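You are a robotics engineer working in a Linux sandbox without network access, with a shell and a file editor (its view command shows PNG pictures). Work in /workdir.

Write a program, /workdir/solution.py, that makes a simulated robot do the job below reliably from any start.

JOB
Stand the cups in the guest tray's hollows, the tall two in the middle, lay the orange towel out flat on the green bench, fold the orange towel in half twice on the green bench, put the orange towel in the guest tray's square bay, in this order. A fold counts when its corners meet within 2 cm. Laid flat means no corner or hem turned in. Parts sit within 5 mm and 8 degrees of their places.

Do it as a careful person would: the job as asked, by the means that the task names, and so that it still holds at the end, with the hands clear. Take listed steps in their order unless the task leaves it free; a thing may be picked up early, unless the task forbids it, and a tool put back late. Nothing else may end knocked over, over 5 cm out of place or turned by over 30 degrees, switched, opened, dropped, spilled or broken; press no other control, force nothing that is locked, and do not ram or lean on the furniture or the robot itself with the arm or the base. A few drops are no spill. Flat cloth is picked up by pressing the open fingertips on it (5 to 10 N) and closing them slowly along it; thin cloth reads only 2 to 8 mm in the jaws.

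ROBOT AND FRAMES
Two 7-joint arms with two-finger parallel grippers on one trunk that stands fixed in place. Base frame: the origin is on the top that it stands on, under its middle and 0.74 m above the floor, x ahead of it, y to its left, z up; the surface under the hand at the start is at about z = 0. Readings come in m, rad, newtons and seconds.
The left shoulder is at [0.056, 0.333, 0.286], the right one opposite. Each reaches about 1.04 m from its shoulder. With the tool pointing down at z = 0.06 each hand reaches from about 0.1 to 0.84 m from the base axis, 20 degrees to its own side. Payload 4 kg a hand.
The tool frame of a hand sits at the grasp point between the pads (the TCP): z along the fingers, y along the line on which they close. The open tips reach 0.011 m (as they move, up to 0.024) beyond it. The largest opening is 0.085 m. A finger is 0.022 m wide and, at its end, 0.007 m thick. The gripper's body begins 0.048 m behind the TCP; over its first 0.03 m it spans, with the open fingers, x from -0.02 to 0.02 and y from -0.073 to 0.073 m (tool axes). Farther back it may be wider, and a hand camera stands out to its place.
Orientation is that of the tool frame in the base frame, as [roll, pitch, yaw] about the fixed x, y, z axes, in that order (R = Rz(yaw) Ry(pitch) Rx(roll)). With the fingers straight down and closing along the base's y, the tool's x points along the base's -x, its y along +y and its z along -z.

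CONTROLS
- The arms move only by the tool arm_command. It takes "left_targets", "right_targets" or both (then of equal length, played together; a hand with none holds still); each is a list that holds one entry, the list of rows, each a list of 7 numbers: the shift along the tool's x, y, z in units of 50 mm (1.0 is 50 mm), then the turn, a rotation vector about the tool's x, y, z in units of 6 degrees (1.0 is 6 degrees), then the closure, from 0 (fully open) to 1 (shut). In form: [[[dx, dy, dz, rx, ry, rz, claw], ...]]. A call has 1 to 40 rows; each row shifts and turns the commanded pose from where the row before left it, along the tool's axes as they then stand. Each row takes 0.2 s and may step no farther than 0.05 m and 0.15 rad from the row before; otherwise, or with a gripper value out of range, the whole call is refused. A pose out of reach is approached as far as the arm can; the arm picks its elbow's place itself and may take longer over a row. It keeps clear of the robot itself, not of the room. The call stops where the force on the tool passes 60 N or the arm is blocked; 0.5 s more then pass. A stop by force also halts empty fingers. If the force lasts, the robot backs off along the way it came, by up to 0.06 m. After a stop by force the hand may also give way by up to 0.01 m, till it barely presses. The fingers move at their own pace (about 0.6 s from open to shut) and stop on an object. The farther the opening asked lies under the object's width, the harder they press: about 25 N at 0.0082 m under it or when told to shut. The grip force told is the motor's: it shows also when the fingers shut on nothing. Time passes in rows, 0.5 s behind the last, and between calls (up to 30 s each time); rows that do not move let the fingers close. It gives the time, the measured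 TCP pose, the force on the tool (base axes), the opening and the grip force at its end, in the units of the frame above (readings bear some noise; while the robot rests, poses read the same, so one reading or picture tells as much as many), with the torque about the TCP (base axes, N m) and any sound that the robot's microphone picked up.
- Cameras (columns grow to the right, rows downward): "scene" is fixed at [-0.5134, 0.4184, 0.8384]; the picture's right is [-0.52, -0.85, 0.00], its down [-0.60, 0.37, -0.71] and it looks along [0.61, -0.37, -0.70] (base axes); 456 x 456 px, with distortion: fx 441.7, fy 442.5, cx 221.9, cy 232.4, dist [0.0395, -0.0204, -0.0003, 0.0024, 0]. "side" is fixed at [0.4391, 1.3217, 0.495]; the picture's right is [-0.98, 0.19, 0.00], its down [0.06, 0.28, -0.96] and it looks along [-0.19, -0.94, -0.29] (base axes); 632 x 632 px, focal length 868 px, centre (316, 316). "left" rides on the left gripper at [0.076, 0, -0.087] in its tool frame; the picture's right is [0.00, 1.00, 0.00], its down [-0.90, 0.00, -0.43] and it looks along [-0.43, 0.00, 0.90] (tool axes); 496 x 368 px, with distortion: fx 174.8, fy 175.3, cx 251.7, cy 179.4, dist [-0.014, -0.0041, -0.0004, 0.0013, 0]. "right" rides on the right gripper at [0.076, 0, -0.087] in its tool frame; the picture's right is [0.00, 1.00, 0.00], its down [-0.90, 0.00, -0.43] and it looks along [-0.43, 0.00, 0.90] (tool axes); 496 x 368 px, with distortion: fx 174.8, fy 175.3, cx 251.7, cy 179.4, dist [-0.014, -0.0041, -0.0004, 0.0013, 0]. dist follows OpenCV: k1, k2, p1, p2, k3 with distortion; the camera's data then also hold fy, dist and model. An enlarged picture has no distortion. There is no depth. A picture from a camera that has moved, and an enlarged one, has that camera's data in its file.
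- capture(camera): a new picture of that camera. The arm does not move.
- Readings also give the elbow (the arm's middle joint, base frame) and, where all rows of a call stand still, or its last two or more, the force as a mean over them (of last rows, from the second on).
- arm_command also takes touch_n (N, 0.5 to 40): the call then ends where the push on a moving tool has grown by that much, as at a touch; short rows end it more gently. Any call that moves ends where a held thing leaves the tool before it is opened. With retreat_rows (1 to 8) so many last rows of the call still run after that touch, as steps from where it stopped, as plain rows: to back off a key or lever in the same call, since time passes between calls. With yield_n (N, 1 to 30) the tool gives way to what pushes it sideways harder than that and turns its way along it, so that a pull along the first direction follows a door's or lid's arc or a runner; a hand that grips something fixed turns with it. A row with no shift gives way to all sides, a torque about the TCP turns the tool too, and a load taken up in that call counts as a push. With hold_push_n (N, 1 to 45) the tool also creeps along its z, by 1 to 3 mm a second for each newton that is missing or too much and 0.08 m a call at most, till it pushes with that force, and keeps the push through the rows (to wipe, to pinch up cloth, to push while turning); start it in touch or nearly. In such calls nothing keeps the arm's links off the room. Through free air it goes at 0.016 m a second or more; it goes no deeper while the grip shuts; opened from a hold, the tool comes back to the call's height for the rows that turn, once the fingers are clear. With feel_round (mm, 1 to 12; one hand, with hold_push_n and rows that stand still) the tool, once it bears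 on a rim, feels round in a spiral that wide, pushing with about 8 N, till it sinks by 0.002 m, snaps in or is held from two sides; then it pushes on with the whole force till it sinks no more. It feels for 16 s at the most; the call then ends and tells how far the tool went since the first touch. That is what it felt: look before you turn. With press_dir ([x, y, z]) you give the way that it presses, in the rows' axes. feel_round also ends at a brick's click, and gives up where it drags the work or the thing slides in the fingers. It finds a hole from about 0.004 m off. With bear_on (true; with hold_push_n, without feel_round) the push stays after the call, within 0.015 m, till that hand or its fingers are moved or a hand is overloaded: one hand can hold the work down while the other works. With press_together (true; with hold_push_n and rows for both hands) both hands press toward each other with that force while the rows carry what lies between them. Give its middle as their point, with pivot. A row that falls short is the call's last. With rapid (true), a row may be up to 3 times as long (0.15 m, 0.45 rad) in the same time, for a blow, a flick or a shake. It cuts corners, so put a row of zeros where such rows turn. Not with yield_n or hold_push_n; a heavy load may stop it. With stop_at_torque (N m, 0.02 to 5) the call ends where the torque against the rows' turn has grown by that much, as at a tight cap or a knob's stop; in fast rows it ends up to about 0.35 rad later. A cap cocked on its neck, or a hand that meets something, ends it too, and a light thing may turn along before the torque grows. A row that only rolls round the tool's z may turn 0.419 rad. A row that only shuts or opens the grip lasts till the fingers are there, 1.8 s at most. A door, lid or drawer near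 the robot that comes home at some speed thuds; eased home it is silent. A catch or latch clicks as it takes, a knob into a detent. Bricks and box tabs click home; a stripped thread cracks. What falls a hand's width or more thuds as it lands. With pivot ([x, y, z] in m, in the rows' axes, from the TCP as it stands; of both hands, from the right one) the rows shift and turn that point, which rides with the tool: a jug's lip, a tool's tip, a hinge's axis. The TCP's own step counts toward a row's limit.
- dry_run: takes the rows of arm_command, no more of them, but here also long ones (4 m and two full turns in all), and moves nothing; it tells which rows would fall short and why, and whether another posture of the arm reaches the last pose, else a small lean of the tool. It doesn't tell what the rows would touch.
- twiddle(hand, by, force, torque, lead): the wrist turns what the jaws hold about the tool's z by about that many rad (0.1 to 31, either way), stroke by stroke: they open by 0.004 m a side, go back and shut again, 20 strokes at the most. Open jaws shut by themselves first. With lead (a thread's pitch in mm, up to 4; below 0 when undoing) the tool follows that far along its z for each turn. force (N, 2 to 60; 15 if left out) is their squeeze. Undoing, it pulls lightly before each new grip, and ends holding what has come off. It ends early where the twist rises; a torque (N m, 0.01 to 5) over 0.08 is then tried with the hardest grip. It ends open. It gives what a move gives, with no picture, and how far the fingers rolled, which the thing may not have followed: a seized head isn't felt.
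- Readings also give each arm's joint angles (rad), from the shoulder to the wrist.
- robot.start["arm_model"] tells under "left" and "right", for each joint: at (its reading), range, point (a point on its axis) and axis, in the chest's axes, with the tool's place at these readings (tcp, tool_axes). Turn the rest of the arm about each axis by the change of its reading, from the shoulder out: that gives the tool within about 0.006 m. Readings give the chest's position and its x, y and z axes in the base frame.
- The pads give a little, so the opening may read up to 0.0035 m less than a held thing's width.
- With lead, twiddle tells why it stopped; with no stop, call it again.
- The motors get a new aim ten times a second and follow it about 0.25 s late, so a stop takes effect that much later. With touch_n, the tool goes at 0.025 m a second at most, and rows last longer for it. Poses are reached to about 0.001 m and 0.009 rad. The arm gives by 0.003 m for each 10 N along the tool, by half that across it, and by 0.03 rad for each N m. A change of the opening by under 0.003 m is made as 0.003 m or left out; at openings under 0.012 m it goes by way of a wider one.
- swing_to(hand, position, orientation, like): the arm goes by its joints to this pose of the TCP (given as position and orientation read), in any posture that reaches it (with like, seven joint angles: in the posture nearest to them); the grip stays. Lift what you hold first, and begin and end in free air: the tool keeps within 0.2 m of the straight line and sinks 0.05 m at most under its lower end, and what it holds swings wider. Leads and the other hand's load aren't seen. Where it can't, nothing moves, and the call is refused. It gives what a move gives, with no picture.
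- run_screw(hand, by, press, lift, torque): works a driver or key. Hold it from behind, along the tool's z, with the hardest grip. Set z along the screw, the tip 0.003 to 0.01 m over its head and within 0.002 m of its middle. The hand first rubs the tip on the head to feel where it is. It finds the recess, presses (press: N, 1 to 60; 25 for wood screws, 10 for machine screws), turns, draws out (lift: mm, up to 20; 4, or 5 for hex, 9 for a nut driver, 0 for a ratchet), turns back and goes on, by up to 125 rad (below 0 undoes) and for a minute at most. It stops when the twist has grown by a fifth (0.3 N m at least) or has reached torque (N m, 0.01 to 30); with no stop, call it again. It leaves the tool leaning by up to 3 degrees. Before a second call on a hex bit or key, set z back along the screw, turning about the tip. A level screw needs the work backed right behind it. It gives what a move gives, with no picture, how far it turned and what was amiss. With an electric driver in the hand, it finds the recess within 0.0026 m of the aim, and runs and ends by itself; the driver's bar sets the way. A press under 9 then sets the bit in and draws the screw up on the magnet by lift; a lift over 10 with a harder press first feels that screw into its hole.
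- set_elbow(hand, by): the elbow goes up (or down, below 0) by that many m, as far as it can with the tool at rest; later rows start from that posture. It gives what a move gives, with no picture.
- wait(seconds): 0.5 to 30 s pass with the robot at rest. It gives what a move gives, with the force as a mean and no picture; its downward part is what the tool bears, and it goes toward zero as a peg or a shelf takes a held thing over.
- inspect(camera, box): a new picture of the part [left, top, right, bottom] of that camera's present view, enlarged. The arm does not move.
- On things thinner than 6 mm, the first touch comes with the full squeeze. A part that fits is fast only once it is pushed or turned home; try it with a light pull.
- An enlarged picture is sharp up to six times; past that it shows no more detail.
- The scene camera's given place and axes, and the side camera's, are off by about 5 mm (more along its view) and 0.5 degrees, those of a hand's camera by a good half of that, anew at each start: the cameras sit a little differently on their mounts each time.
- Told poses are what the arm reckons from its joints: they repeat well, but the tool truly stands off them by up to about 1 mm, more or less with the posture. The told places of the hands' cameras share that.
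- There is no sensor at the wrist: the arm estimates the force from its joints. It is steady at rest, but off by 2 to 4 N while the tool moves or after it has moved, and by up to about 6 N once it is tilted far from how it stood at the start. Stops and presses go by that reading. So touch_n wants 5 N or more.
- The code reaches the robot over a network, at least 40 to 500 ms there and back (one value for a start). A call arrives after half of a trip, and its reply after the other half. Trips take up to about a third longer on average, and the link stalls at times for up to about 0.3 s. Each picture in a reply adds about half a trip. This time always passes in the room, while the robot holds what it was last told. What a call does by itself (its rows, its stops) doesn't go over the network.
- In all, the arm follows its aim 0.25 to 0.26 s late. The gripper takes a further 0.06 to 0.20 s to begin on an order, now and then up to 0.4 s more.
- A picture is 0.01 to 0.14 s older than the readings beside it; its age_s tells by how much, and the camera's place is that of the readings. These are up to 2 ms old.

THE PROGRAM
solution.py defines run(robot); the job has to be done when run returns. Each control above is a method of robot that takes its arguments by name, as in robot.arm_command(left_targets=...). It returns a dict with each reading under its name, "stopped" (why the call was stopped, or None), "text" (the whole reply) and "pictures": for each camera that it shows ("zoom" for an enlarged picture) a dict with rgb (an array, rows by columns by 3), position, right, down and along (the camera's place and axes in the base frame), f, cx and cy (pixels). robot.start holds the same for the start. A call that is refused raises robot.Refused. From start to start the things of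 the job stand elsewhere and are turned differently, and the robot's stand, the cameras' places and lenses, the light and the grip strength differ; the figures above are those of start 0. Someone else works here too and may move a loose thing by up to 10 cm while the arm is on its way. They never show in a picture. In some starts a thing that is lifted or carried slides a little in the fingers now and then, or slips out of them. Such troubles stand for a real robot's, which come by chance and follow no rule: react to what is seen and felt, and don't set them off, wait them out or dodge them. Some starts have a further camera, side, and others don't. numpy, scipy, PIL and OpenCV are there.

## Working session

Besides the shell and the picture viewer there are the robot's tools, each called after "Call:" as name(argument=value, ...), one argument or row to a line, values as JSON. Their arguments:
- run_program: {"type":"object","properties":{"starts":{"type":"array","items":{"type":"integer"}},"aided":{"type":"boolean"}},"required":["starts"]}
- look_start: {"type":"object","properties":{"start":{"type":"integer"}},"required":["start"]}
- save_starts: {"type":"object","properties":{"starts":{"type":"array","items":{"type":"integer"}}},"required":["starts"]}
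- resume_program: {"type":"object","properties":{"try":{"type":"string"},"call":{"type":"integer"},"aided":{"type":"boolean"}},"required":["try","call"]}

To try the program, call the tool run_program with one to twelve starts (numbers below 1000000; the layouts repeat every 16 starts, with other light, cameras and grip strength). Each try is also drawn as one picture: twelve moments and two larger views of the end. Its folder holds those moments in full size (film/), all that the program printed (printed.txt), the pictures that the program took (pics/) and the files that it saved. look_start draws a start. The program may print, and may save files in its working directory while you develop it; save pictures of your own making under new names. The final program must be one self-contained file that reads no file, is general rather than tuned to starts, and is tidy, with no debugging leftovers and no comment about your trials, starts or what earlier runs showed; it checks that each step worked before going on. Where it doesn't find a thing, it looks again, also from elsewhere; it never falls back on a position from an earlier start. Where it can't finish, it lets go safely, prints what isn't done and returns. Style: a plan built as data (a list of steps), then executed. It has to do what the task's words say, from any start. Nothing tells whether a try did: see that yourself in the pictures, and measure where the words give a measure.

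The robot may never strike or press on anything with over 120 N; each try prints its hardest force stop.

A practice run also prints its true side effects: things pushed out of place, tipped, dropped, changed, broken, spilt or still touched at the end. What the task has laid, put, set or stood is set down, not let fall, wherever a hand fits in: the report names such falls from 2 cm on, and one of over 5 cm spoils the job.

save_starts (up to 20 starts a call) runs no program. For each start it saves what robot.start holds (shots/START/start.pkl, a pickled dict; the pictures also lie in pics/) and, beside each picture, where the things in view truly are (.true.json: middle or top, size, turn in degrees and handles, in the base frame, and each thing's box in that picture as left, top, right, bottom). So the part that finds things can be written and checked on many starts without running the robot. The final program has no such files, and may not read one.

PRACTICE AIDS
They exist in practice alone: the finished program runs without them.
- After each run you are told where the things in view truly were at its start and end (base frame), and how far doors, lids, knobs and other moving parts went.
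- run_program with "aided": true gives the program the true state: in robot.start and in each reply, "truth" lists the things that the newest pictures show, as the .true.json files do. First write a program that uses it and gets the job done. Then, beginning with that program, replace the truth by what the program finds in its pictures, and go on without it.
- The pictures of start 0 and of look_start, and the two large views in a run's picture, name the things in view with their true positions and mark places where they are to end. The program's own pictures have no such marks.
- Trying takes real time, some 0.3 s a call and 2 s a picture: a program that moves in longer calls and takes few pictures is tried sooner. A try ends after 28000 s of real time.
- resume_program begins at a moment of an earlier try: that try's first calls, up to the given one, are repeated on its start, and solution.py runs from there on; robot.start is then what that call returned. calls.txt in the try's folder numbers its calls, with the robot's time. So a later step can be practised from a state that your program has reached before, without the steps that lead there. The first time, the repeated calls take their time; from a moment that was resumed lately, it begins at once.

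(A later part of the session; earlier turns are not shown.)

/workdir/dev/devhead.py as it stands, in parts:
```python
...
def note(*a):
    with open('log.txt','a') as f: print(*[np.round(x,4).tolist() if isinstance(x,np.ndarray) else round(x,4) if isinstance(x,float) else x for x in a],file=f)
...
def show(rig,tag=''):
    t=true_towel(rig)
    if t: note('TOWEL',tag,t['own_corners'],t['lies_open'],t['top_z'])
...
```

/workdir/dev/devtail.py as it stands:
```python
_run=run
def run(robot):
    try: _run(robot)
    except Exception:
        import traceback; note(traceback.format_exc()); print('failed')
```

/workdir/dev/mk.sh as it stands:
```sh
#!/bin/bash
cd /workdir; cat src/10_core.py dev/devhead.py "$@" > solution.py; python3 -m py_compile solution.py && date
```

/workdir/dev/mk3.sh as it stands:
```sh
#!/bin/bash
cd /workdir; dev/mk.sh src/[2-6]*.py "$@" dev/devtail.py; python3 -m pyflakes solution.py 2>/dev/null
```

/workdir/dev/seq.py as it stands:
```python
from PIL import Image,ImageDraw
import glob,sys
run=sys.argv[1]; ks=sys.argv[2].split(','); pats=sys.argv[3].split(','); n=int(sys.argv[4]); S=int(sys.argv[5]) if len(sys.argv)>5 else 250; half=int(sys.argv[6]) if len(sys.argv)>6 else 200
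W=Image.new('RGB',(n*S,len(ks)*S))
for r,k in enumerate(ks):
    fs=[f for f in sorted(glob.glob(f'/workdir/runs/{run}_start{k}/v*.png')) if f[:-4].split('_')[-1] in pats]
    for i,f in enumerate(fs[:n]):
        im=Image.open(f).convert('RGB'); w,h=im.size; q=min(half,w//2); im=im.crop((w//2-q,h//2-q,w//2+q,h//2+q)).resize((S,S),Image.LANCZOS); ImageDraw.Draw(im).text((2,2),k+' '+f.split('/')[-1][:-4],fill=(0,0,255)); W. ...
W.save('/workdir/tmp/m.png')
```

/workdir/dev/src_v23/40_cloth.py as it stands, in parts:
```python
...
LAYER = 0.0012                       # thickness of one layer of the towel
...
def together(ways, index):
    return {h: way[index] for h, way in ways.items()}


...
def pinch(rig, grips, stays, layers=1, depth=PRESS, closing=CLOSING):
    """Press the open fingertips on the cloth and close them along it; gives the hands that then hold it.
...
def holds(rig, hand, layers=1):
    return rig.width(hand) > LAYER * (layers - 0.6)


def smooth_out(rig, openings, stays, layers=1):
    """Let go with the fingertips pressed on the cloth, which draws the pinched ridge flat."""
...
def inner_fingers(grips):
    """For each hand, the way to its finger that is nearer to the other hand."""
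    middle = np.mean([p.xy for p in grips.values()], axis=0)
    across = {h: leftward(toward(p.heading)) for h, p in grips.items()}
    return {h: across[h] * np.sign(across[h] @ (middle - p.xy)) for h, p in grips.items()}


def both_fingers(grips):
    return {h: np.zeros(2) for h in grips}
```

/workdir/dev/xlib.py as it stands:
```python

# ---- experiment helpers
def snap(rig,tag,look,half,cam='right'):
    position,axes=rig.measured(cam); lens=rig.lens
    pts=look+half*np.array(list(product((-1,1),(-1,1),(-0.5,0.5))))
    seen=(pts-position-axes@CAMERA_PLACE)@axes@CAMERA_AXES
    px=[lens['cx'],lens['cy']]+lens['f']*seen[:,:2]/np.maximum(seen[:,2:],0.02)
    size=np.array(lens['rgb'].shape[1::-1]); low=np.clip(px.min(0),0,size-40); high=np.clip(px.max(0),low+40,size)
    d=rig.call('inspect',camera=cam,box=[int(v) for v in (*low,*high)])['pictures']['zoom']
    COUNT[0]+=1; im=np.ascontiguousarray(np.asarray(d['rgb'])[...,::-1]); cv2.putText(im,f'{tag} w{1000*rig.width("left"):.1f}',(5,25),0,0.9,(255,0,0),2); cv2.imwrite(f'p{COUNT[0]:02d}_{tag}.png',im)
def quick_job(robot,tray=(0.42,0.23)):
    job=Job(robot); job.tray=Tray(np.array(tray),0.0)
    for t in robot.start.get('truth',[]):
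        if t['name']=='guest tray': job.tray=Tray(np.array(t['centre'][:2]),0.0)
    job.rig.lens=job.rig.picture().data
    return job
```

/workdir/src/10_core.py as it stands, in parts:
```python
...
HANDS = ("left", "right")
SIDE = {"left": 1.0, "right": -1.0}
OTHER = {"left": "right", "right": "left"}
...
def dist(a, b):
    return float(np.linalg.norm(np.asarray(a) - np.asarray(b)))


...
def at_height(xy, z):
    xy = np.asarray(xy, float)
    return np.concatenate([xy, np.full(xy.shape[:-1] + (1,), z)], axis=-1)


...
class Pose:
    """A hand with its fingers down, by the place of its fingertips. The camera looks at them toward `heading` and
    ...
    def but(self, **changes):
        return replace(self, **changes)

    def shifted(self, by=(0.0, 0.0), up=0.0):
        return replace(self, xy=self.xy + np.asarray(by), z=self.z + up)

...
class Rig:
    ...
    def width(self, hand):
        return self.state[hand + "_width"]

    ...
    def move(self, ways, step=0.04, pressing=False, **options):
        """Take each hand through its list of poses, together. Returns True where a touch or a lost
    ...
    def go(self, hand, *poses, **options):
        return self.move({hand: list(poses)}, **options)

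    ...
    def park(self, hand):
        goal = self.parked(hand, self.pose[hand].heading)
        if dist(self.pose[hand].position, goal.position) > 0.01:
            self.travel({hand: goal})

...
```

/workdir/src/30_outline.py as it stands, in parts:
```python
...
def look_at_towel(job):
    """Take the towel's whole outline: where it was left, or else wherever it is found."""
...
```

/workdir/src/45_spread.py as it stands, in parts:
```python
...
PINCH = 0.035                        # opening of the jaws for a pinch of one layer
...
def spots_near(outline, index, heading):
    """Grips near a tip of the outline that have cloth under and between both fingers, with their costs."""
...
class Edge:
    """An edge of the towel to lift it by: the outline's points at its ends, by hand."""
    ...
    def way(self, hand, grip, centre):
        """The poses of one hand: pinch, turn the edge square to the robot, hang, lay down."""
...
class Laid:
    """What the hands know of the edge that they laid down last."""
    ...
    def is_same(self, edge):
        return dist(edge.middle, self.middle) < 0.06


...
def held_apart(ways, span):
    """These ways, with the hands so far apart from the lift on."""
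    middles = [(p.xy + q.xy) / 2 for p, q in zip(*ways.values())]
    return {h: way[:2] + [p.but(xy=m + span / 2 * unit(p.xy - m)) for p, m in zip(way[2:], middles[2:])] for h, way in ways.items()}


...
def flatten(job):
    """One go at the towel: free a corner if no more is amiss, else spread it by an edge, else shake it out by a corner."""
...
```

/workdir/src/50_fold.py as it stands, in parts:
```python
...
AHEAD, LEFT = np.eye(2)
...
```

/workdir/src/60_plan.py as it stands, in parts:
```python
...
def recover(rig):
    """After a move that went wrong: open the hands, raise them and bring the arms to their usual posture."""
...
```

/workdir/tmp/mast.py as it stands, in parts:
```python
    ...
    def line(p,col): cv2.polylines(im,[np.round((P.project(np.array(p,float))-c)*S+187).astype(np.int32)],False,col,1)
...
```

View /workdir/tmp/m.png

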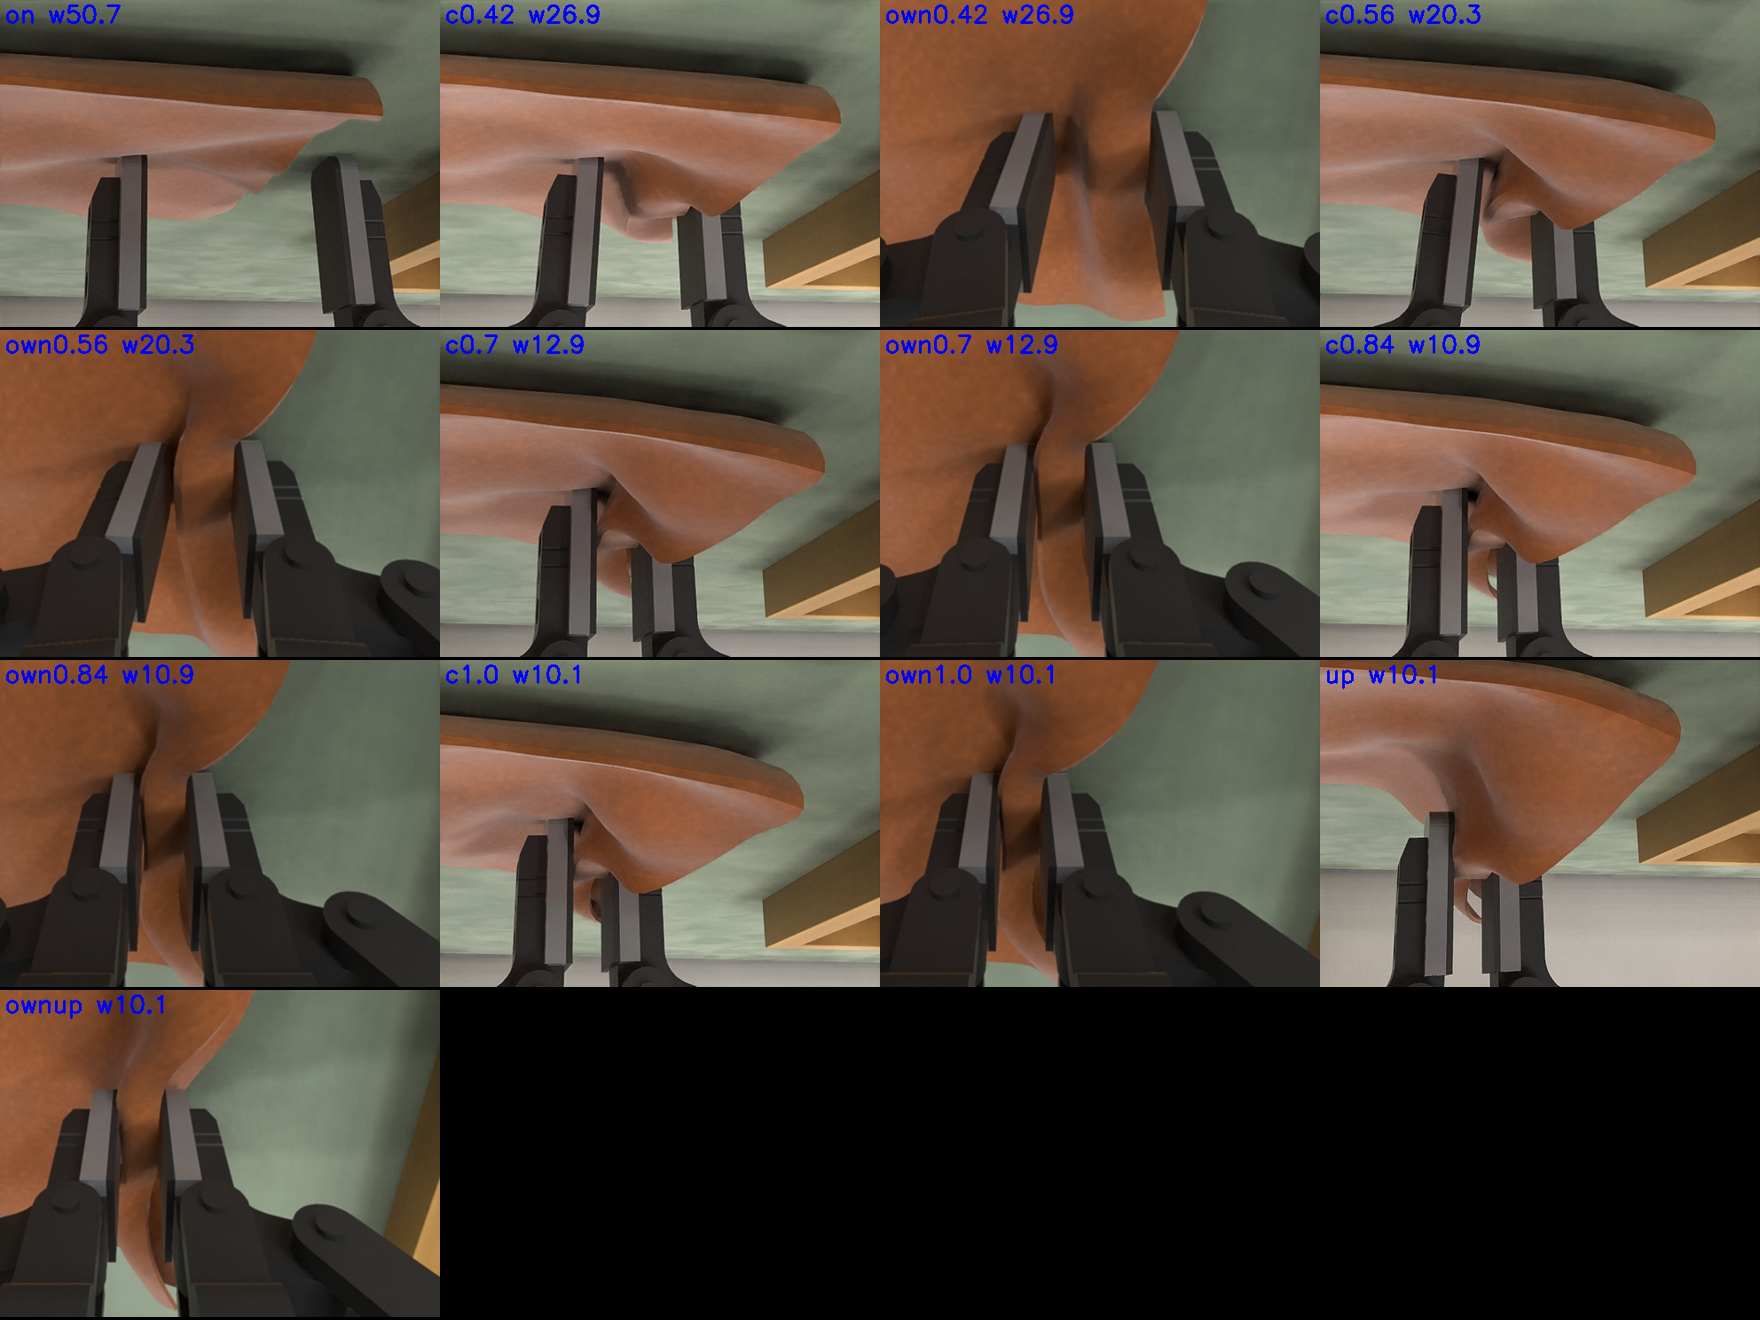

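```bash
cd /workdir; cat > dev/x2.py <<'E'
K=int(os.getcwd().split('start')[-1])
VAR=dict(inset=0.032,inw=0.0,back=0.0)
def _spots(self, hand):
    if not self.clean:
        return spots_near(self.outline, self.ends[hand], self.heading)
    end, along = self.outline.line[self.ends[hand]], -SIDE[hand] * self.along
    return [(deeper, Pose(end + (VAR['inset'] + deeper) * along + (0.012 + deeper / 2) * self.inward, 0.0, self.heading, PINCH))
            for deeper in (0.0, 0.009, 0.018)]
Edge.spots=_spots
def own(rig,tag):
    for h in HANDS:
        snap(rig,tag+h[0],at_height(rig.pose[h].xy+[0,SIDE[h]*0.01],rig.pose[h].z),0.04,h)
def spread(job, edge, ways):
    rig, grips = job.rig, together(ways, 0)
    holding = pinch(rig, grips, inner_fingers(grips))
    if len(holding) < 2:
        job.missed += [grips[h].xy for h in HANDS if h not in holding]
        return smooth_out(rig, {h: 0.04 for h in HANDS}, inner_fingers(grips))
    hem = edge.clean and max(rig.width(h) for h in HANDS) < 2.3 * LAYER
    job.towel_left = job.work, 0.2
    again = job.laid is not None and job.laid.is_same(edge)
    job.missed, job.laid = [], Laid((ways["left"][-1].xy + ways["right"][-1].xy) / 2, edge.onward, False)
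    rig.move({h: way[2:6] for h, way in ways.items()}, step=0.035)
    if not edge.clean and all(holds(rig, h) for h in HANDS):
        rig.move({h: way[5:6] for h, way in held_apart(ways, 0.29).items()}, step=0.003, touch_n=6)
        ways = held_apart(ways, dist(rig.pose["left"].xy, rig.pose["right"].xy) - 0.002)
    holding = [h for h in HANDS if holds(rig, h)]
    if len(holding) == 2:
        on=edge.onward*AHEAD
        rig.move({h: way[6:-2]+[way[-2].shifted(-0.01*on).but(z=0.03),way[-1].shifted(-0.008*on).but(z=0.028)] for h, way in ways.items()}, step=0.025)
        if edge.clean: own(rig,'a'); show(rig,'above')
        inw,back=(VAR['inw'],VAR['back']) if edge.clean else (0.015,0.008)
        mid={h:rig.pose[h].but(z=0.02) for h in HANDS}
        rig.move({h:[mid[h],mid[h].shifted(-back*on-SIDE[h]*inw*LEFT).but(z=0.002)] for h in HANDS},step=0.008)
        if edge.clean: own(rig,'b'); show(rig,'down')
        rig.move({h:[way[-1].but(z=0.002)] for h,way in ways.items()},step=0.008)
        smooth_out(rig, {h: PINCH for h in HANDS}, inner_fingers(rig.pose))
        job.clean+=edge.clean
    elif holding:
        job.laid = None
        rig.park(OTHER[holding[0]])
        rig.go(holding[0], *held_apart(ways, 0.001)[holding[0]][6:], step=0.025)
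        smooth_out(rig, {holding[0]: PINCH}, both_fingers(holding))
VARS=[dict(inset=0.032,inw=0.015,back=0.010),dict(inset=0.025,inw=0.012,back=0.008),dict(inset=0.040,inw=0.022,back=0.012)]
def run(robot):
    job=quick_job(robot); recover(job.rig); job.clean=0
    VAR.update(VARS[K%3]); note('VAR',K%3)
    for i in range(7):
        try:
            look_at_towel(job); job.freed=9
            if job.clean>=2: break
            flatten(job)
        except Trouble as t: note('TROUBLE',t); recover(job.rig)
E
dev/mk3.sh dev/xlib.py dev/x2.py; sed -n 1,60p src/20_tray.py
```

```text
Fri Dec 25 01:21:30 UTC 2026

# ---------------------------------------------------------------- seeing the tray

TRAY_HALF = np.array([0.132, 0.122])
TRAY_SIDES = np.array([[1.0, 0], [0, 1], [-1, 0], [0, -1]])
TRAY_TOP, HOLLOW_FLOOR, BAY_FLOOR = 0.018, 0.01, 0.006
BAY, BAY_HALF = np.array([0.032, 0.0]), np.array([0.09, 0.11])
HOLLOWS = ((-0.094, -0.027, 0.0175), (-0.094, 0.027, 0.0175), (-0.094, -0.088, 0.0225), (-0.094, 0.088, 0.0225))  # x, y, radius


@dataclass(frozen=True)
class Tray:
    """The tray, by its middle and the direction from its hollows to its bay."""
    centre: np.ndarray
    yaw: float

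    @property
    def axes(self):
        return np.array([toward(self.yaw), leftward(toward(self.yaw))])

    @property
    def bay(self):
        return self.place(BAY)

    def place(self, local):
        return self.centre + np.asarray(local) @ self.axes

    def local(self, xy):
        return (xy - self.centre) @ self.axes.T

    def covers(self, xy, margin):
        return np.all(np.abs(self.local(xy)) < TRAY_HALF + margin, axis=-1)

    def in_bay(self, xy, margin):
        return np.all(np.abs(self.local(xy) - BAY) < BAY_HALF + margin, axis=-1)

    def floor(self, xy):
        """The height at which a cup would stand at this place."""
        if min(dist(self.local(xy), hollow[:2]) for hollow in HOLLOWS) < 0.006:
            return HOLLOW_FLOOR
        return BAY_FLOOR if self.in_bay(xy, -0.01) else TRAY_TOP if self.covers(xy, 0.0) else 0.0


def spot_tray(picture, centre):
    """The wooden rectangle of the tray's size on the green bench, roughly; or None."""
    view = TopView(picture, centre, 0.48, TRAY_TOP, 0.004)
    wood = view.seen & (view.red > 0.2) & (view.red < 0.46) & (view.yellow > 0.1)
    offsets, best = view.cell * (np.stack(np.indices((101, 101)), axis=-1) - 50), (0.55, None)
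    for yaw in np.radians(range(0, 180, 3)):
        covers = Tray(np.zeros(2), yaw).covers
        rim, round_it = covers(offsets, 0) & ~covers(offsets, -0.016), covers(offsets, 0.02) & ~covers(offsets, 0.004)
        score = cv2.filter2D(np.float32(wood), -1, np.float32(rim / rim.sum() - round_it / round_it.sum()), borderType=cv2.BORDER_CONSTANT)
        if score.max() > best[0]:
            best = score.max(), Tray(view.grid.reshape(-1, 2)[score.argmax()], yaw)
    return best[1]


def tray_border(picture, tray, search):
    """Where wood meets bench near the tray's sides in an enlarged picture, as rows of column, row, height and side."""
    rows, out = [], np.arange(-search - 0.004, search + 0.004, 0.0004)
```

Call:
run_program(
  starts=[0,1,2,3,4,5,7,8,10,12,13,14],
  aided=true,
)

```text
start 0: the program ran to its end; ended at 253 s after 91 calls; force stops 0; side effects: none; picture: runs/028_start0/film.png
truly, at the start (base frame, m): low tasting cup middle [0.213, 0.237, 0.014], turned -147.0 degrees; tall aroma cup middle [0.025, 0.18, 0.025], turned -79.0 degrees; tall aroma cup middle [0.1, 0.132, 0.025], turned 3.0 degrees; low tasting cup middle [0.183, 0.085, 0.014], turned -44.0 degrees; orange towel middle [0.408, -0.195, 0.019], its own corners [[0.423, -0.109, 0.002], [0.378, -0.175, 0.001], [0.329, -0.248, 0.001], [0.531, -0.185, 0.01]], 24% lying open; green bench top [0.345, -0.195, 0.0], turned -90.0 degrees; guest tray's square bay top [0.452, 0.23, 0.006], turned -90.0 degrees; guest tray middle [0.42, 0.23, 0.009], turned -90.0 degrees; red tape gun middle [0.254, 0.552, 0.029], turned 5.0 degrees
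truly, at the end (base frame, m): low tasting cup middle [0.213, 0.237, 0.014], turned -147.0 degrees; tall aroma cup middle [0.025, 0.18, 0.025], turned -79.0 degrees; tall aroma cup middle [0.1, 0.132, 0.025], turned 3.0 degrees; low tasting cup middle [0.183, 0.085, 0.014], turned -44.0 degrees; orange towel middle [0.439, -0.091, 0.003], its own corners [[0.576, -0.217, 0.004], [0.571, 0.039, 0.001], [0.305, 0.047, 0.002], [0.318, -0.221, 0.001]], 93% lying open; green bench top [0.345, -0.195, 0.0], turned -90.0 degrees; guest tray's square bay top [0.452, 0.23, 0.006], turned -90.0 degrees; guest tray middle [0.42, 0.23, 0.009], turned -90.0 degrees

start 1: the program ran to its end; ended at 250 s after 78 calls; force stops 0; side effects: none; picture: runs/028_start1/film.png
truly, at the start (base frame, m): low tasting cup middle [0.133, 0.248, 0.014], turned -149.0 degrees; tall aroma cup middle [0.181, -0.034, 0.025], turned 55.0 degrees; tall aroma cup middle [0.242, 0.065, 0.025], turned -85.0 degrees; low tasting cup middle [0.092, 0.129, 0.014], turned 173.0 degrees; orange towel middle [0.336, -0.192, 0.019], its own corners [[0.345, -0.106, 0.002], [0.309, -0.172, 0.001], [0.254, -0.239, 0.002], [0.456, -0.179, 0.016]], 23% lying open; green bench top [0.345, -0.195, 0.0], turned -90.0 degrees; guest tray's square bay top [0.452, 0.23, 0.006], turned -90.0 degrees; guest tray middle [0.42, 0.23, 0.009], turned -90.0 degrees; red tape gun middle [0.254, 0.552, 0.029], turned 5.0 degrees
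truly, at the end (base frame, m): low tasting cup middle [0.133, 0.248, 0.014], turned -149.0 degrees; tall aroma cup middle [0.181, -0.034, 0.025], turned 55.0 degrees; tall aroma cup middle [0.23, 0.084, 0.025], turned -99.0 degrees; low tasting cup middle [0.092, 0.129, 0.014], turned 173.0 degrees; orange towel middle [0.439, -0.085, 0.005], its own corners [[0.33, 0.049, 0.005], [0.558, 0.032, 0.008], [0.568, -0.228, 0.001], [0.317, -0.19, 0.002]], 84% lying open; green bench top [0.345, -0.195, 0.0], turned -90.0 degrees; guest tray's square bay top [0.452, 0.23, 0.006], turned -90.0 degrees; guest tray middle [0.42, 0.23, 0.009], turned -90.0 degrees; teal t-shirt middle [0.629, -0.624, 0.032], its own corners (two of the hem, then the upper outer ends) [[0.611, -0.685, 0.007], [0.605, -0.625, 0.006], [0.609, -0.542, 0.006], [0.662, -0.693, 0.006]], the middle of its top edge [0.649, -0.57, 0.011], 22% lying open; bamboo basket middle [0.62, -0.63, 0.03], turned -90.0 degrees
truly, parts that move: brown carton right top flap turns from 90 (shut) to 0 (open) degrees: -0 at the start, -0 to -0 on the way, -0 at the end; brown carton back top flap turns from 90 (shut) to 0 (open) degrees: 0 at the start, 0 to 0 on the way, 0 at the end; brown carton right wall turns from 90 (shut) to 0 (open) degrees: 2 at the start, 2 to 2 on the way, 2 at the end; brown carton back wall turns from 90 (shut) to 0 (open) degrees: 178 at the start, 178 to 178 on the way, 178 at the end

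start 2: the program ran to its end; ended at 138 s after 52 calls; force stops 0; side effects: none; picture: runs/028_start2/film.png
truly, at the start (base frame, m): low tasting cup middle [0.198, 0.125, 0.014], turned -149.0 degrees; tall aroma cup middle [0.091, 0.174, 0.025], turned 32.0 degrees; tall aroma cup middle [0.287, 0.072, 0.025], turned 93.0 degrees; low tasting cup middle [0.204, 0.282, 0.014], turned 76.0 degrees; orange towel middle [0.385, -0.156, 0.018], its own corners [[0.338, -0.055, 0.001], [0.353, -0.145, 0.001], [0.357, -0.294, 0.002], [0.469, -0.095, 0.021]], 23% lying open; green bench top [0.345, -0.195, 0.0], turned -90.0 degrees; guest tray's square bay top [0.452, 0.23, 0.006], turned -90.0 degrees; guest tray middle [0.42, 0.23, 0.009], turned -90.0 degrees; red tape gun middle [0.254, 0.552, 0.029], turned 5.0 degrees
truly, at the end (base frame, m): low tasting cup middle [0.198, 0.125, 0.014], turned -149.0 degrees; tall aroma cup middle [0.091, 0.174, 0.025], turned 32.0 degrees; tall aroma cup middle [0.288, 0.085, 0.025], turned 86.0 degrees; low tasting cup middle [0.204, 0.282, 0.014], turned 76.0 degrees; orange towel middle [0.444, -0.087, 0.004], its own corners [[0.306, -0.222, 0.002], [0.573, -0.211, 0.002], [0.565, 0.056, 0.002], [0.333, 0.047, 0.004]], 88% lying open; green bench top [0.345, -0.195, 0.0], turned -90.0 degrees; guest tray's square bay top [0.452, 0.23, 0.006], turned -90.0 degrees; folded teal t-shirt middle [0.33, -0.61, 0.031], turned -89.0 degrees; folded teal t-shirt middle [0.34, -0.606, 0.01], turned -91.0 degrees; teal t-shirt middle [0.629, -0.624, 0.032], its own corners (two of the hem, then the upper outer ends) [[0.611, -0.685, 0.007], [0.605, -0.625, 0.006], [0.609, -0.542, 0.006], [0.662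, -0.693, 0.006]], the middle of its top edge [0.649, -0.57, 0.011], 22% lying open; bamboo basket middle [0.62, -0.63, 0.03], turned -90.0 degrees

start 3: the program ran to its end; ended at 125 s after 53 calls; force stops 0; side effects: none; picture: runs/028_start3/film.png
truly, at the start (base frame, m): low tasting cup middle [0.157, 0.306, 0.014], turned 104.0 degrees; tall aroma cup middle [0.23, 0.166, 0.025], turned 24.0 degrees; tall aroma cup middle [0.235, 0.059, 0.025], turned -28.0 degrees; low tasting cup middle [0.072, 0.091, 0.014], turned -93.0 degrees; orange towel middle [0.428, -0.257, 0.017], its own corners [[0.43, -0.169, 0.003], [0.402, -0.239, 0.001], [0.343, -0.33, 0.004], [0.536, -0.221, 0.013]], 25% lying open; green bench top [0.345, -0.195, 0.0], turned -90.0 degrees; guest tray's square bay top [0.452, 0.23, 0.006], turned -90.0 degrees; guest tray middle [0.42, 0.23, 0.009], turned -90.0 degrees; red tape gun middle [0.253, 0.552, 0.029], turned 5.0 degrees; leaflet middle [0.603, 0.775, 0.133], turned -90.0 degrees
truly, at the end (base frame, m): low tasting cup middle [0.157, 0.306, 0.014], turned 104.0 degrees; tall aroma cup middle [0.23, 0.166, 0.025], turned 24.0 degrees; tall aroma cup middle [0.235, 0.059, 0.025], turned -28.0 degrees; low tasting cup middle [0.072, 0.091, 0.014], turned -93.0 degrees; orange towel middle [0.439, -0.084, 0.003], its own corners [[0.303, 0.054, 0.001], [0.308, -0.222, 0.001], [0.568, -0.215, 0.001], [0.57, 0.048, 0.001]], 94% lying open; green bench top [0.345, -0.195, 0.0], turned -90.0 degrees; guest tray's square bay top [0.452, 0.23, 0.006], turned -90.0 degrees; folded teal t-shirt middle [0.33, -0.61, 0.031], turned -89.0 degrees; folded teal t-shirt middle [0.34, -0.606, 0.01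], turned -91.0 degrees; teal t-shirt middle [0.629, -0.624, 0.032], its own corners (two of the hem, then the upper outer ends) [[0.611, -0.685, 0.007], [0.606, -0.625, 0.006], [0.609, -0.542, 0.006], [0.662, -0.693, 0.006]], the middle of its top edge [0.649, -0.57, 0.011], 22% lying open; bamboo basket middle [0.62, -0.63, 0.03], turned -90.0 degrees

start 4: the program ran to its end; ended at 159 s after 67 calls; force stops 0; side effects: none; picture: runs/028_start4/film.png
truly, at the start (base frame, m): low tasting cup middle [0.155, 0.342, 0.014], turned 88.0 degrees; tall aroma cup middle [0.181, 0.006, 0.025], turned 109.0 degrees; tall aroma cup middle [0.198, 0.269, 0.025], turned -162.0 degrees; low tasting cup middle [0.084, 0.056, 0.014], turned 172.0 degrees; orange towel middle [0.407, -0.25, 0.018], its own corners [[0.402, -0.143, 0.001], [0.374, -0.229, 0.001], [0.336, -0.345, 0.019], [0.503, -0.209, 0.019]], 24% lying open; green bench top [0.345, -0.195, 0.0], turned -90.0 degrees; guest tray's square bay top [0.452, 0.23, 0.006], turned -90.0 degrees; guest tray middle [0.42, 0.23, 0.009], turned -90.0 degrees; red tape gun middle [0.253, 0.552, 0.029], turned 5.0 degrees
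truly, at the end (base frame, m): low tasting cup middle [0.155, 0.342, 0.014], turned 88.0 degrees; tall aroma cup middle [0.181, 0.006, 0.025], turned 109.0 degrees; tall aroma cup middle [0.198, 0.269, 0.025], turned -162.0 degrees; low tasting cup middle [0.084, 0.056, 0.014], turned 172.0 degrees; orange towel middle [0.449, -0.068, 0.003], its own corners [[0.316, -0.206, 0.002], [0.316, 0.065, 0.001], [0.577, 0.063, 0.001], [0.576, -0.2, 0.001]], 94% lying open; green bench top [0.345, -0.195, 0.0], turned -90.0 degrees; guest tray's square bay top [0.452, 0.23, 0.006], turned -90.0 degrees; folded teal t-shirt middle [0.33, -0.61, 0.031], turned -89.0 degrees; folded teal t-shirt middle [0.34, -0.606, 0.01], turned -91.0 degrees; teal t-shirt middle [0.629, -0.624, 0.032], its own corners (two of the hem, then the upper outer ends) [[0.611, -0.685, 0.007], [0.606, -0.625, 0.006], [0.609, -0.542, 0.006], [0.662, -0.693, 0.006]], the middle of its top edge [0.649, -0.57, 0.011], 22% lying open; bamboo basket middle [0.62, -0.63, 0.03], turned -90.0 degrees

start 5: the program ran to its end; ended at 234 s after 84 calls; force stops 0; side effects: none; picture: runs/028_start5/film.png
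truly, at the start (base frame, m): low tasting cup middle [0.167, 0.231, 0.014], turned -67.0 degrees; tall aroma cup middle [0.241, 0.295, 0.025], turned -156.0 degrees; tall aroma cup middle [0.087, 0.063, 0.025], turned 104.0 degrees; low tasting cup middle [0.18, 0.015, 0.014], turned -177.0 degrees; orange towel middle [0.436, -0.2, 0.017], its own corners [[0.408, -0.12, 0.002], [0.406, -0.193, 0.001], [0.377, -0.263, 0.002], [0.547, -0.145, 0.017]], 24% lying open; green bench top [0.345, -0.195, 0.0], turned -90.0 degrees; guest tray's square bay top [0.452, 0.23, 0.006], turned -90.0 degrees; guest tray middle [0.42, 0.23, 0.009], turned -90.0 degrees; red tape gun middle [0.253, 0.552, 0.029], turned 5.0 degrees
truly, at the end (base frame, m): low tasting cup middle [0.167, 0.231, 0.014], turned -67.0 degrees; tall aroma cup middle [0.241, 0.295, 0.025], turned -156.0 degrees; tall aroma cup middle [0.087, 0.063, 0.025], turned 104.0 degrees; low tasting cup middle [0.18, 0.015, 0.014], turned -177.0 degrees; orange towel middle [0.467, -0.076, 0.004], its own corners [[0.352, 0.061, 0.001], [0.582, 0.058, 0.002], [0.549, -0.211, 0.001], [0.346, -0.206, 0.001]], 83% lying open; green bench top [0.345, -0.195, 0.0], turned -90.0 degrees; guest tray's square bay top [0.452, 0.23, 0.006], turned -90.0 degrees; folded teal t-shirt middle [0.33, -0.61, 0.031], turned -89.0 degrees; folded teal t-shirt middle [0.34, -0.606, 0.01], turned -91.0 degrees; teal t-shirt middle [0.629, -0.624, 0.032], its own corners (two of the hem, then the upper outer ends) [[0.611, -0.685, 0.007], [0.606, -0.625, 0.006], [0.609, -0.542, 0.006], [0.662, -0.693, 0.006]], the middle of its top edge [0.649, -0.57, 0.011], 22% lying open; bamboo basket middle [0.62, -0.63, 0.03], turned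 -90.0 degrees
truly, parts that move: brown carton right top flap turns from 90 (shut) to 0 (open) degrees: -0 at the start, -0 to -0 on the way, -0 at the end; brown carton back top flap turns from 90 (shut) to 0 (open) degrees: 0 at the start, 0 to 0 on the way, 0 at the end; brown carton right wall turns from 90 (shut) to 0 (open) degrees: 2 at the start, 2 to 2 on the way, 2 at the end; brown carton back wall turns from 90 (shut) to 0 (open) degrees: 178 at the start, 178 to 178 on the way, 178 at the end

start 7: the program ran to its end; ended at 120 s after 53 calls; force stops 0; side effects: none; picture: runs/028_start7/film.png
truly, at the start (base frame, m): low tasting cup middle [0.118, 0.148, 0.014], turned 64.0 degrees; tall aroma cup middle [0.139, 0.065, 0.025], turned -74.0 degrees; tall aroma cup middle [0.193, 0.358, 0.025], turned 88.0 degrees; low tasting cup middle [0.233, 0.195, 0.014], turned 130.0 degrees; orange towel middle [0.408, -0.29, 0.015], its own corners [[0.433, -0.204, 0.003], [0.386, -0.268, 0.001], [0.307, -0.343, 0.002], [0.514, -0.266, 0.001]], 25% lying open; green bench top [0.345, -0.195, 0.0], turned -90.0 degrees; guest tray's square bay top [0.452, 0.23, 0.006], turned -90.0 degrees; guest tray middle [0.42, 0.23, 0.009], turned -90.0 degrees; red tape gun middle [0.253, 0.552, 0.029], turned 5.0 degrees
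truly, at the end (base frame, m): low tasting cup middle [0.118, 0.148, 0.014], turned 64.0 degrees; tall aroma cup middle [0.139, 0.065, 0.025], turned -74.0 degrees; tall aroma cup middle [0.193, 0.358, 0.025], turned 88.0 degrees; low tasting cup middle [0.233, 0.195, 0.014], turned 130.0 degrees; orange towel middle [0.427, -0.086, 0.002], its own corners [[0.297, -0.231, 0.001], [0.567, -0.215, 0.001], [0.56, 0.056, 0.001], [0.287, 0.042, 0.001]], 99% lying open; green bench top [0.345, -0.195, 0.0], turned -90.0 degrees; guest tray's square bay top [0.452, 0.23, 0.006], turned -90.0 degrees; folded teal t-shirt middle [0.33, -0.61, 0.031], turned -89.0 degrees; folded teal t-shirt middle [0.34, -0.606, 0.01], turned -91.0 degrees; teal t-shirt middle [0.629, -0.624, 0.032], its own corners (two of the hem, then the upper outer ends) [[0.611, -0.685, 0.007], [0.606, -0.625, 0.006], [0.609, -0.542, 0.006], [0.662, -0.693, 0.006]], the middle of its top edge [0.649, -0.57, 0.011], 22% lying open; bamboo basket middle [0.62, -0.63, 0.03], turned -90.0 degrees

start 8: the program ran to its end; ended at 133 s after 53 calls; force stops 0; side effects: none; picture: runs/028_start8/film.png
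truly, at the start (base frame, m): low tasting cup middle [0.143, 0.087, 0.014], turned -16.0 degrees; tall aroma cup middle [0.12, 0.219, 0.025], turned -80.0 degrees; tall aroma cup middle [0.179, -0.005, 0.025], turned 155.0 degrees; low tasting cup middle [0.161, 0.307, 0.014], turned 129.0 degrees; orange towel middle [0.356, -0.185, 0.018], its own corners [[0.305, -0.062, 0.001], [0.328, -0.16, 0.001], [0.296, -0.224, 0.001], [0.478, -0.173, 0.006]], 25% lying open; green bench top [0.345, -0.195, 0.0], turned -90.0 degrees; guest tray's square bay top [0.452, 0.23, 0.006], turned -90.0 degrees; guest tray middle [0.42, 0.23, 0.009], turned -90.0 degrees; red tape gun middle [0.254, 0.552, 0.029], turned 5.0 degrees
truly, at the end (base frame, m): low tasting cup middle [0.143, 0.087, 0.014], turned -16.0 degrees; tall aroma cup middle [0.12, 0.219, 0.025], turned -80.0 degrees; tall aroma cup middle [0.179, -0.005, 0.025], turned 155.0 degrees; low tasting cup middle [0.161, 0.307, 0.014], turned 129.0 degrees; orange towel middle [0.384, -0.067, 0.005], its own corners [[0.5, 0.02, 0.001], [0.256, 0.052, 0.001], [0.249, -0.203, 0.003], [0.501, -0.155, 0.001]], 84% lying open; green bench top [0.345, -0.195, 0.0], turned -90.0 degrees; guest tray's square bay top [0.452, 0.23, 0.006], turned -90.0 degrees; folded teal t-shirt middle [0.33, -0.61, 0.031], turned -89.0 degrees; folded teal t-shirt middle [0.34, -0.606, 0.01], turned -91.0 degrees; teal t-shirt middle [0.629, -0.624, 0.032], its own corners (two of the hem, then the upper outer ends) [[0.611, -0.685, 0.007], [0.605, -0.625, 0.006], [0.609, -0.542, 0.006], [0.662, -0.693, 0.006]], the middle of its top edge [0.649, -0.57, 0.011], 22% lying open; bamboo basket middle [0.62, -0.63, 0.03], turned -90.0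 degrees

start 10: the program ran to its end; ended at 114 s after 52 calls; force stops 0; side effects: none; picture: runs/028_start10/film.png
truly, at the start (base frame, m): low tasting cup middle [0.24, 0.305, 0.014], turned 94.0 degrees; tall aroma cup middle [0.233, 0.245, 0.025], turned -179.0 degrees; tall aroma cup middle [0.215, 0.121, 0.025], turned -152.0 degrees; low tasting cup middle [0.048, 0.151, 0.014], turned 37.0 degrees; orange towel middle [0.375, -0.149, 0.015], its own corners [[0.401, -0.065, 0.002], [0.353, -0.127, 0.001], [0.272, -0.215, 0.001], [0.48, -0.139, 0.002]], 24% lying open; green bench top [0.345, -0.195, 0.0], turned -90.0 degrees; guest tray's square bay top [0.452, 0.23, 0.006], turned -90.0 degrees; guest tray middle [0.42, 0.23, 0.009], turned -90.0 degrees
truly, at the end (base frame, m): low tasting cup middle [0.24, 0.305, 0.014], turned 94.0 degrees; tall aroma cup middle [0.233, 0.245, 0.025], turned -179.0 degrees; tall aroma cup middle [0.215, 0.121, 0.025], turned -152.0 degrees; low tasting cup middle [0.048, 0.151, 0.014], turned 37.0 degrees; orange towel middle [0.441, -0.074, 0.002], its own corners [[0.314, 0.068, 0.001], [0.299, -0.2, 0.001], [0.571, -0.218, 0.003], [0.574, 0.055, 0.001]], 96% lying open; green bench top [0.345, -0.195, 0.0], turned -90.0 degrees; guest tray's square bay top [0.452, 0.23, 0.006], turned -90.0 degrees; folded teal t-shirt middle [0.33, -0.61, 0.031], turned -89.0 degrees; folded teal t-shirt middle [0.34, -0.606, 0.01], turned -91.0 degrees; teal t-shirt middle [0.629, -0.624, 0.032], its own corners (two of the hem, then the upper outer ends) [[0.611, -0.685, 0.007], [0.605, -0.625, 0.006], [0.609, -0.542, 0.006], [0.662, -0.693, 0.006]], the middle of its top edge [0.649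, -0.57, 0.011], 22% lying open; bamboo basket middle [0.62, -0.63, 0.03], turned -90.0 degrees

start 12: the program ran to its end; ended at 299 s after 99 calls; force stops 0; side effects: none; picture: runs/028_start12/film.png
truly, at the start (base frame, m): low tasting cup middle [0.135, 0.227, 0.014], turned -33.0 degrees; tall aroma cup middle [0.118, 0.045, 0.025], turned -142.0 degrees; tall aroma cup middle [0.281, 0.069, 0.025], turned -12.0 degrees; low tasting cup middle [0.179, 0.119, 0.014], turned -95.0 degrees; orange towel middle [0.443, -0.153, 0.02], its own corners [[0.441, -0.059, 0.002], [0.41, -0.131, 0.001], [0.374, -0.216, 0.001], [0.563, -0.137, 0.011]], 23% lying open; green bench top [0.345, -0.195, 0.0], turned -90.0 degrees; guest tray's square bay top [0.452, 0.23, 0.006], turned -90.0 degrees; guest tray middle [0.42, 0.23, 0.009], turned -90.0 degrees; red tape gun middle [0.254, 0.552, 0.029], turned 5.0 degrees
truly, at the end (base frame, m): low tasting cup middle [0.135, 0.227, 0.014], turned -33.0 degrees; tall aroma cup middle [0.118, 0.045, 0.025], turned -142.0 degrees; tall aroma cup middle [0.248, 0.1, 0.025], turned -24.0 degrees; low tasting cup middle [0.179, 0.119, 0.014], turned -95.0 degrees; orange towel middle [0.385, -0.069, 0.003], its own corners [[0.51, 0.075, 0.001], [0.258, 0.06, 0.004], [0.257, -0.21, 0.002], [0.517, -0.196, 0.006]], 93% lying open; green bench top [0.345, -0.195, 0.0], turned -90.0 degrees; guest tray's square bay top [0.452, 0.23, 0.006], turned -90.0 degrees; guest tray middle [0.42, 0.23, 0.009], turned -90.0 degrees; folded teal t-shirt middle [0.34, -0.606, 0.01], turned -91.0 degrees; folded teal t-shirt middle [0.33, -0.61, 0.031], turned -89.0 degrees

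start 13: the program ran to its end; ended at 137 s after 53 calls; force stops 0; side effects: none; picture: runs/028_start13/film.png
truly, at the start (base frame, m): low tasting cup middle [0.24, 0.276, 0.014], turned 13.0 degrees; tall aroma cup middle [0.108, 0.136, 0.025], turned 127.0 degrees; tall aroma cup middle [0.174, 0.03, 0.025], turned 34.0 degrees; low tasting cup middle [0.16, 0.224, 0.014], turned 24.0 degrees; orange towel middle [0.418, -0.179, 0.018], its own corners [[0.454, -0.099, 0.002], [0.402, -0.154, 0.001], [0.318, -0.194, 0.003], [0.532, -0.206, 0.01]], 22% lying open; green bench top [0.345, -0.195, 0.0], turned -90.0 degrees; guest tray's square bay top [0.452, 0.23, 0.006], turned -90.0 degrees; guest tray middle [0.42, 0.23, 0.009], turned -90.0 degrees; red tape gun middle [0.254, 0.552, 0.029], turned 5.0 degrees
truly, at the end (base frame, m): low tasting cup middle [0.24, 0.276, 0.014], turned 13.0 degrees; tall aroma cup middle [0.108, 0.136, 0.025], turned 127.0 degrees; tall aroma cup middle [0.174, 0.03, 0.025], turned 34.0 degrees; low tasting cup middle [0.16, 0.224, 0.014], turned 24.0 degrees; orange towel middle [0.434, -0.083, 0.002], its own corners [[0.301, -0.224, 0.001], [0.57, -0.215, 0.001], [0.567, 0.054, 0.002], [0.305, 0.044, 0.015]], 96% lying open; green bench top [0.345, -0.195, 0.0], turned -90.0 degrees; guest tray's square bay top [0.452, 0.23, 0.006], turned -90.0 degrees; folded teal t-shirt middle [0.33, -0.61, 0.031], turned -89.0 degrees; folded teal t-shirt middle [0.34, -0.606, 0.01], turned -91.0 degrees; teal t-shirt middle [0.629, -0.624, 0.032], its own corners (two of the hem, then the upper outer ends) [[0.611, -0.685, 0.007], [0.605, -0.625, 0.006], [0.609, -0.542, 0.006], [0.662, -0.693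, 0.006]], the middle of its top edge [0.649, -0.57, 0.011], 22% lying open; bamboo basket middle [0.62, -0.63, 0.03], turned -90.0 degrees

start 14: the program ran to its end; ended at 141 s after 52 calls; force stops 0; side effects: none; picture: runs/028_start14/film.png
truly, at the start (base frame, m): low tasting cup middle [0.164, 0.329, 0.014], turned 55.0 degrees; tall aroma cup middle [0.222, 0.184, 0.025], turned 141.0 degrees; tall aroma cup middle [0.168, 0.004, 0.025], turned -2.0 degrees; low tasting cup middle [0.08, 0.18, 0.014], turned -170.0 degrees; orange towel middle [0.441, -0.165, 0.018], its own corners [[0.443, -0.073, 0.003], [0.412, -0.139, 0.001], [0.368, -0.224, 0.004], [0.56, -0.156, 0.016]], 24% lying open; green bench top [0.345, -0.195, 0.0], turned -90.0 degrees; guest tray's square bay top [0.452, 0.23, 0.006], turned -90.0 degrees; guest tray middle [0.42, 0.23, 0.009], turned -90.0 degrees; red tape gun middle [0.253, 0.552, 0.029], turned 5.0 degrees
truly, at the end (base frame, m): low tasting cup middle [0.164, 0.329, 0.014], turned 55.0 degrees; tall aroma cup middle [0.222, 0.184, 0.025], turned 141.0 degrees; tall aroma cup middle [0.168, 0.004, 0.025], turned -2.0 degrees; low tasting cup middle [0.08, 0.18, 0.014], turned -170.0 degrees; orange towel middle [0.445, -0.078, 0.002], its own corners [[0.308, 0.06, 0.004], [0.322, -0.194, 0.001], [0.579, -0.218, 0.002], [0.575, 0.056, 0.002]], 97% lying open; green bench top [0.345, -0.195, 0.0], turned -90.0 degrees; guest tray's square bay top [0.452, 0.23, 0.006], turned -90.0 degrees; folded teal t-shirt middle [0.33, -0.61, 0.031], turned -89.0 degrees; folded teal t-shirt middle [0.34, -0.606, 0.01], turned -91.0 degrees; teal t-shirt middle [0.629, -0.624, 0.032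], its own corners (two of the hem, then the upper outer ends) [[0.611, -0.685, 0.007], [0.606, -0.625, 0.006], [0.609, -0.542, 0.006], [0.662, -0.693, 0.006]], the middle of its top edge [0.649, -0.57, 0.011], 22% lying open; bamboo basket middle [0.62, -0.63, 0.03], turned -90.0 degrees
```

```bash
cd /workdir; python3 dev/sum10.py 028; python3 dev/seq.py 028 0,3,2,8,4,7,10 s 6 260
```

```text
0: VAR 0 A175(L21,c44,0.24) e H3.5/0.0 A189(L40,c51,0.27) e H2.7/0.4 A19(L34,c45,0.27) e H2.3/2.3 A564(L210,c17,0.74) e H2.3/2.3 A716(L243,c12,0.95) e H2.3/2.3 A721(L254,c10,0.95) E H2.3/2.3 A73(L260,c11,0.97) E H2.3/2.7
1: VAR 1 A17(L47,c14,0.23) hangout H2.2 A365(L121,c37,0.47) e H4.8/3.7 A466(L130,c15,0.59) e H4.1/2.2 A573(L167,c24,0.74) e H0.0/2.2 A578(L159,c35,0.75) e H0.0/2.2 A573(L171,c25,0.76) e H0.0/2.2 A575(L163,c34,0.74) e H2.2/2.2
2: VAR 2 A167(L59,c69,0.23) e H2.8/1.5 A63(L217,c18,0.81) E H2.0/2.4 A759(L268,c6,0.98) E H2.0/2.4 A689(L224,c12,0.88)
3: VAR 0 A181(L65,c22,0.25) e H3.2/2.0 A563(L200,c21,0.73) E H2.0/2.8 A737(L264,c4,0.97) E H2.4/2.0 A719(L242,c9,0.94)
4: VAR 1 A18(L63,c45,0.24) e H2.9/2.4 A29(L12,c37,0.41) e H2.4/2.4 A705(L250,c6,0.93) E H2.4/2.4 A714(L260,c8,0.93) E H2.4/1.9 A71(L257,c8,0.94)
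5: VAR 2 A173(L48,c13,0.24) hangout H2.3 A27(L90,c66,0.37) e H2.7/3.6 A572(L157,c50,0.75) E H2.3/2.3 A663(L193,c43,0.87) e H0.0/2.3 A659(L214,c40,0.87) e H2.3/2.1 A64(L201,c27,0.84) E H2.1/3.2 A63(L226,c9,0.83)
7: VAR 1 A188(L56,c19,0.25) e H4.0/2.0 A581(L194,c14,0.75) E H2.4/2.4 A751(L265,c6,0.98) E H2.4/2.4 A761(L268,c7,0.99)
8: VAR 2 A182(L14,c8,0.25) e H2.3/1.6 A663(L216,c6,0.88) E H2.3/2.3 A708(L241,c24,0.95) E H2.3/2.3 A641(L207,c25,0.84)
10: VAR 1 A171(L8,c67,0.24) e H4.0/2.0 A529(L196,c11,0.7) E H2.5/2.5 A729(L263,c6,0.97) E H2.5/2.5 A731(L258,c7,0.96)
12: VAR 0 A168(L17,c21,0.23) e H5.3/2.4 A287(L71,c16,0.4) e H2.4/0.0 A323(L94,c23,0.45) e H3.3/2.0 A329(L10,c52,0.45) e H2.9/2.4 A689(L247,c8,0.89) e H2.4/2.4 A745(L266,c4,0.97) E H2.4/2.0 A72(L249,c10,0.94) E H2.0/2.4
13: VAR 1 A16(L18,c20,0.22) e H4.1/2.2 A545(L200,c41,0.72) E H2.2/2.2 A719(L256,c7,0.97) E H2.2/2.2 A735(L261,c8,0.96)
14: VAR 2 A173(L34,c19,0.24) e H2.4/1.5 A636(L226,c14,0.82) E H2.7/2.4 A751(L261,c14,0.97) E H2.4/2.1 A751(L261,c10,0.97)
```

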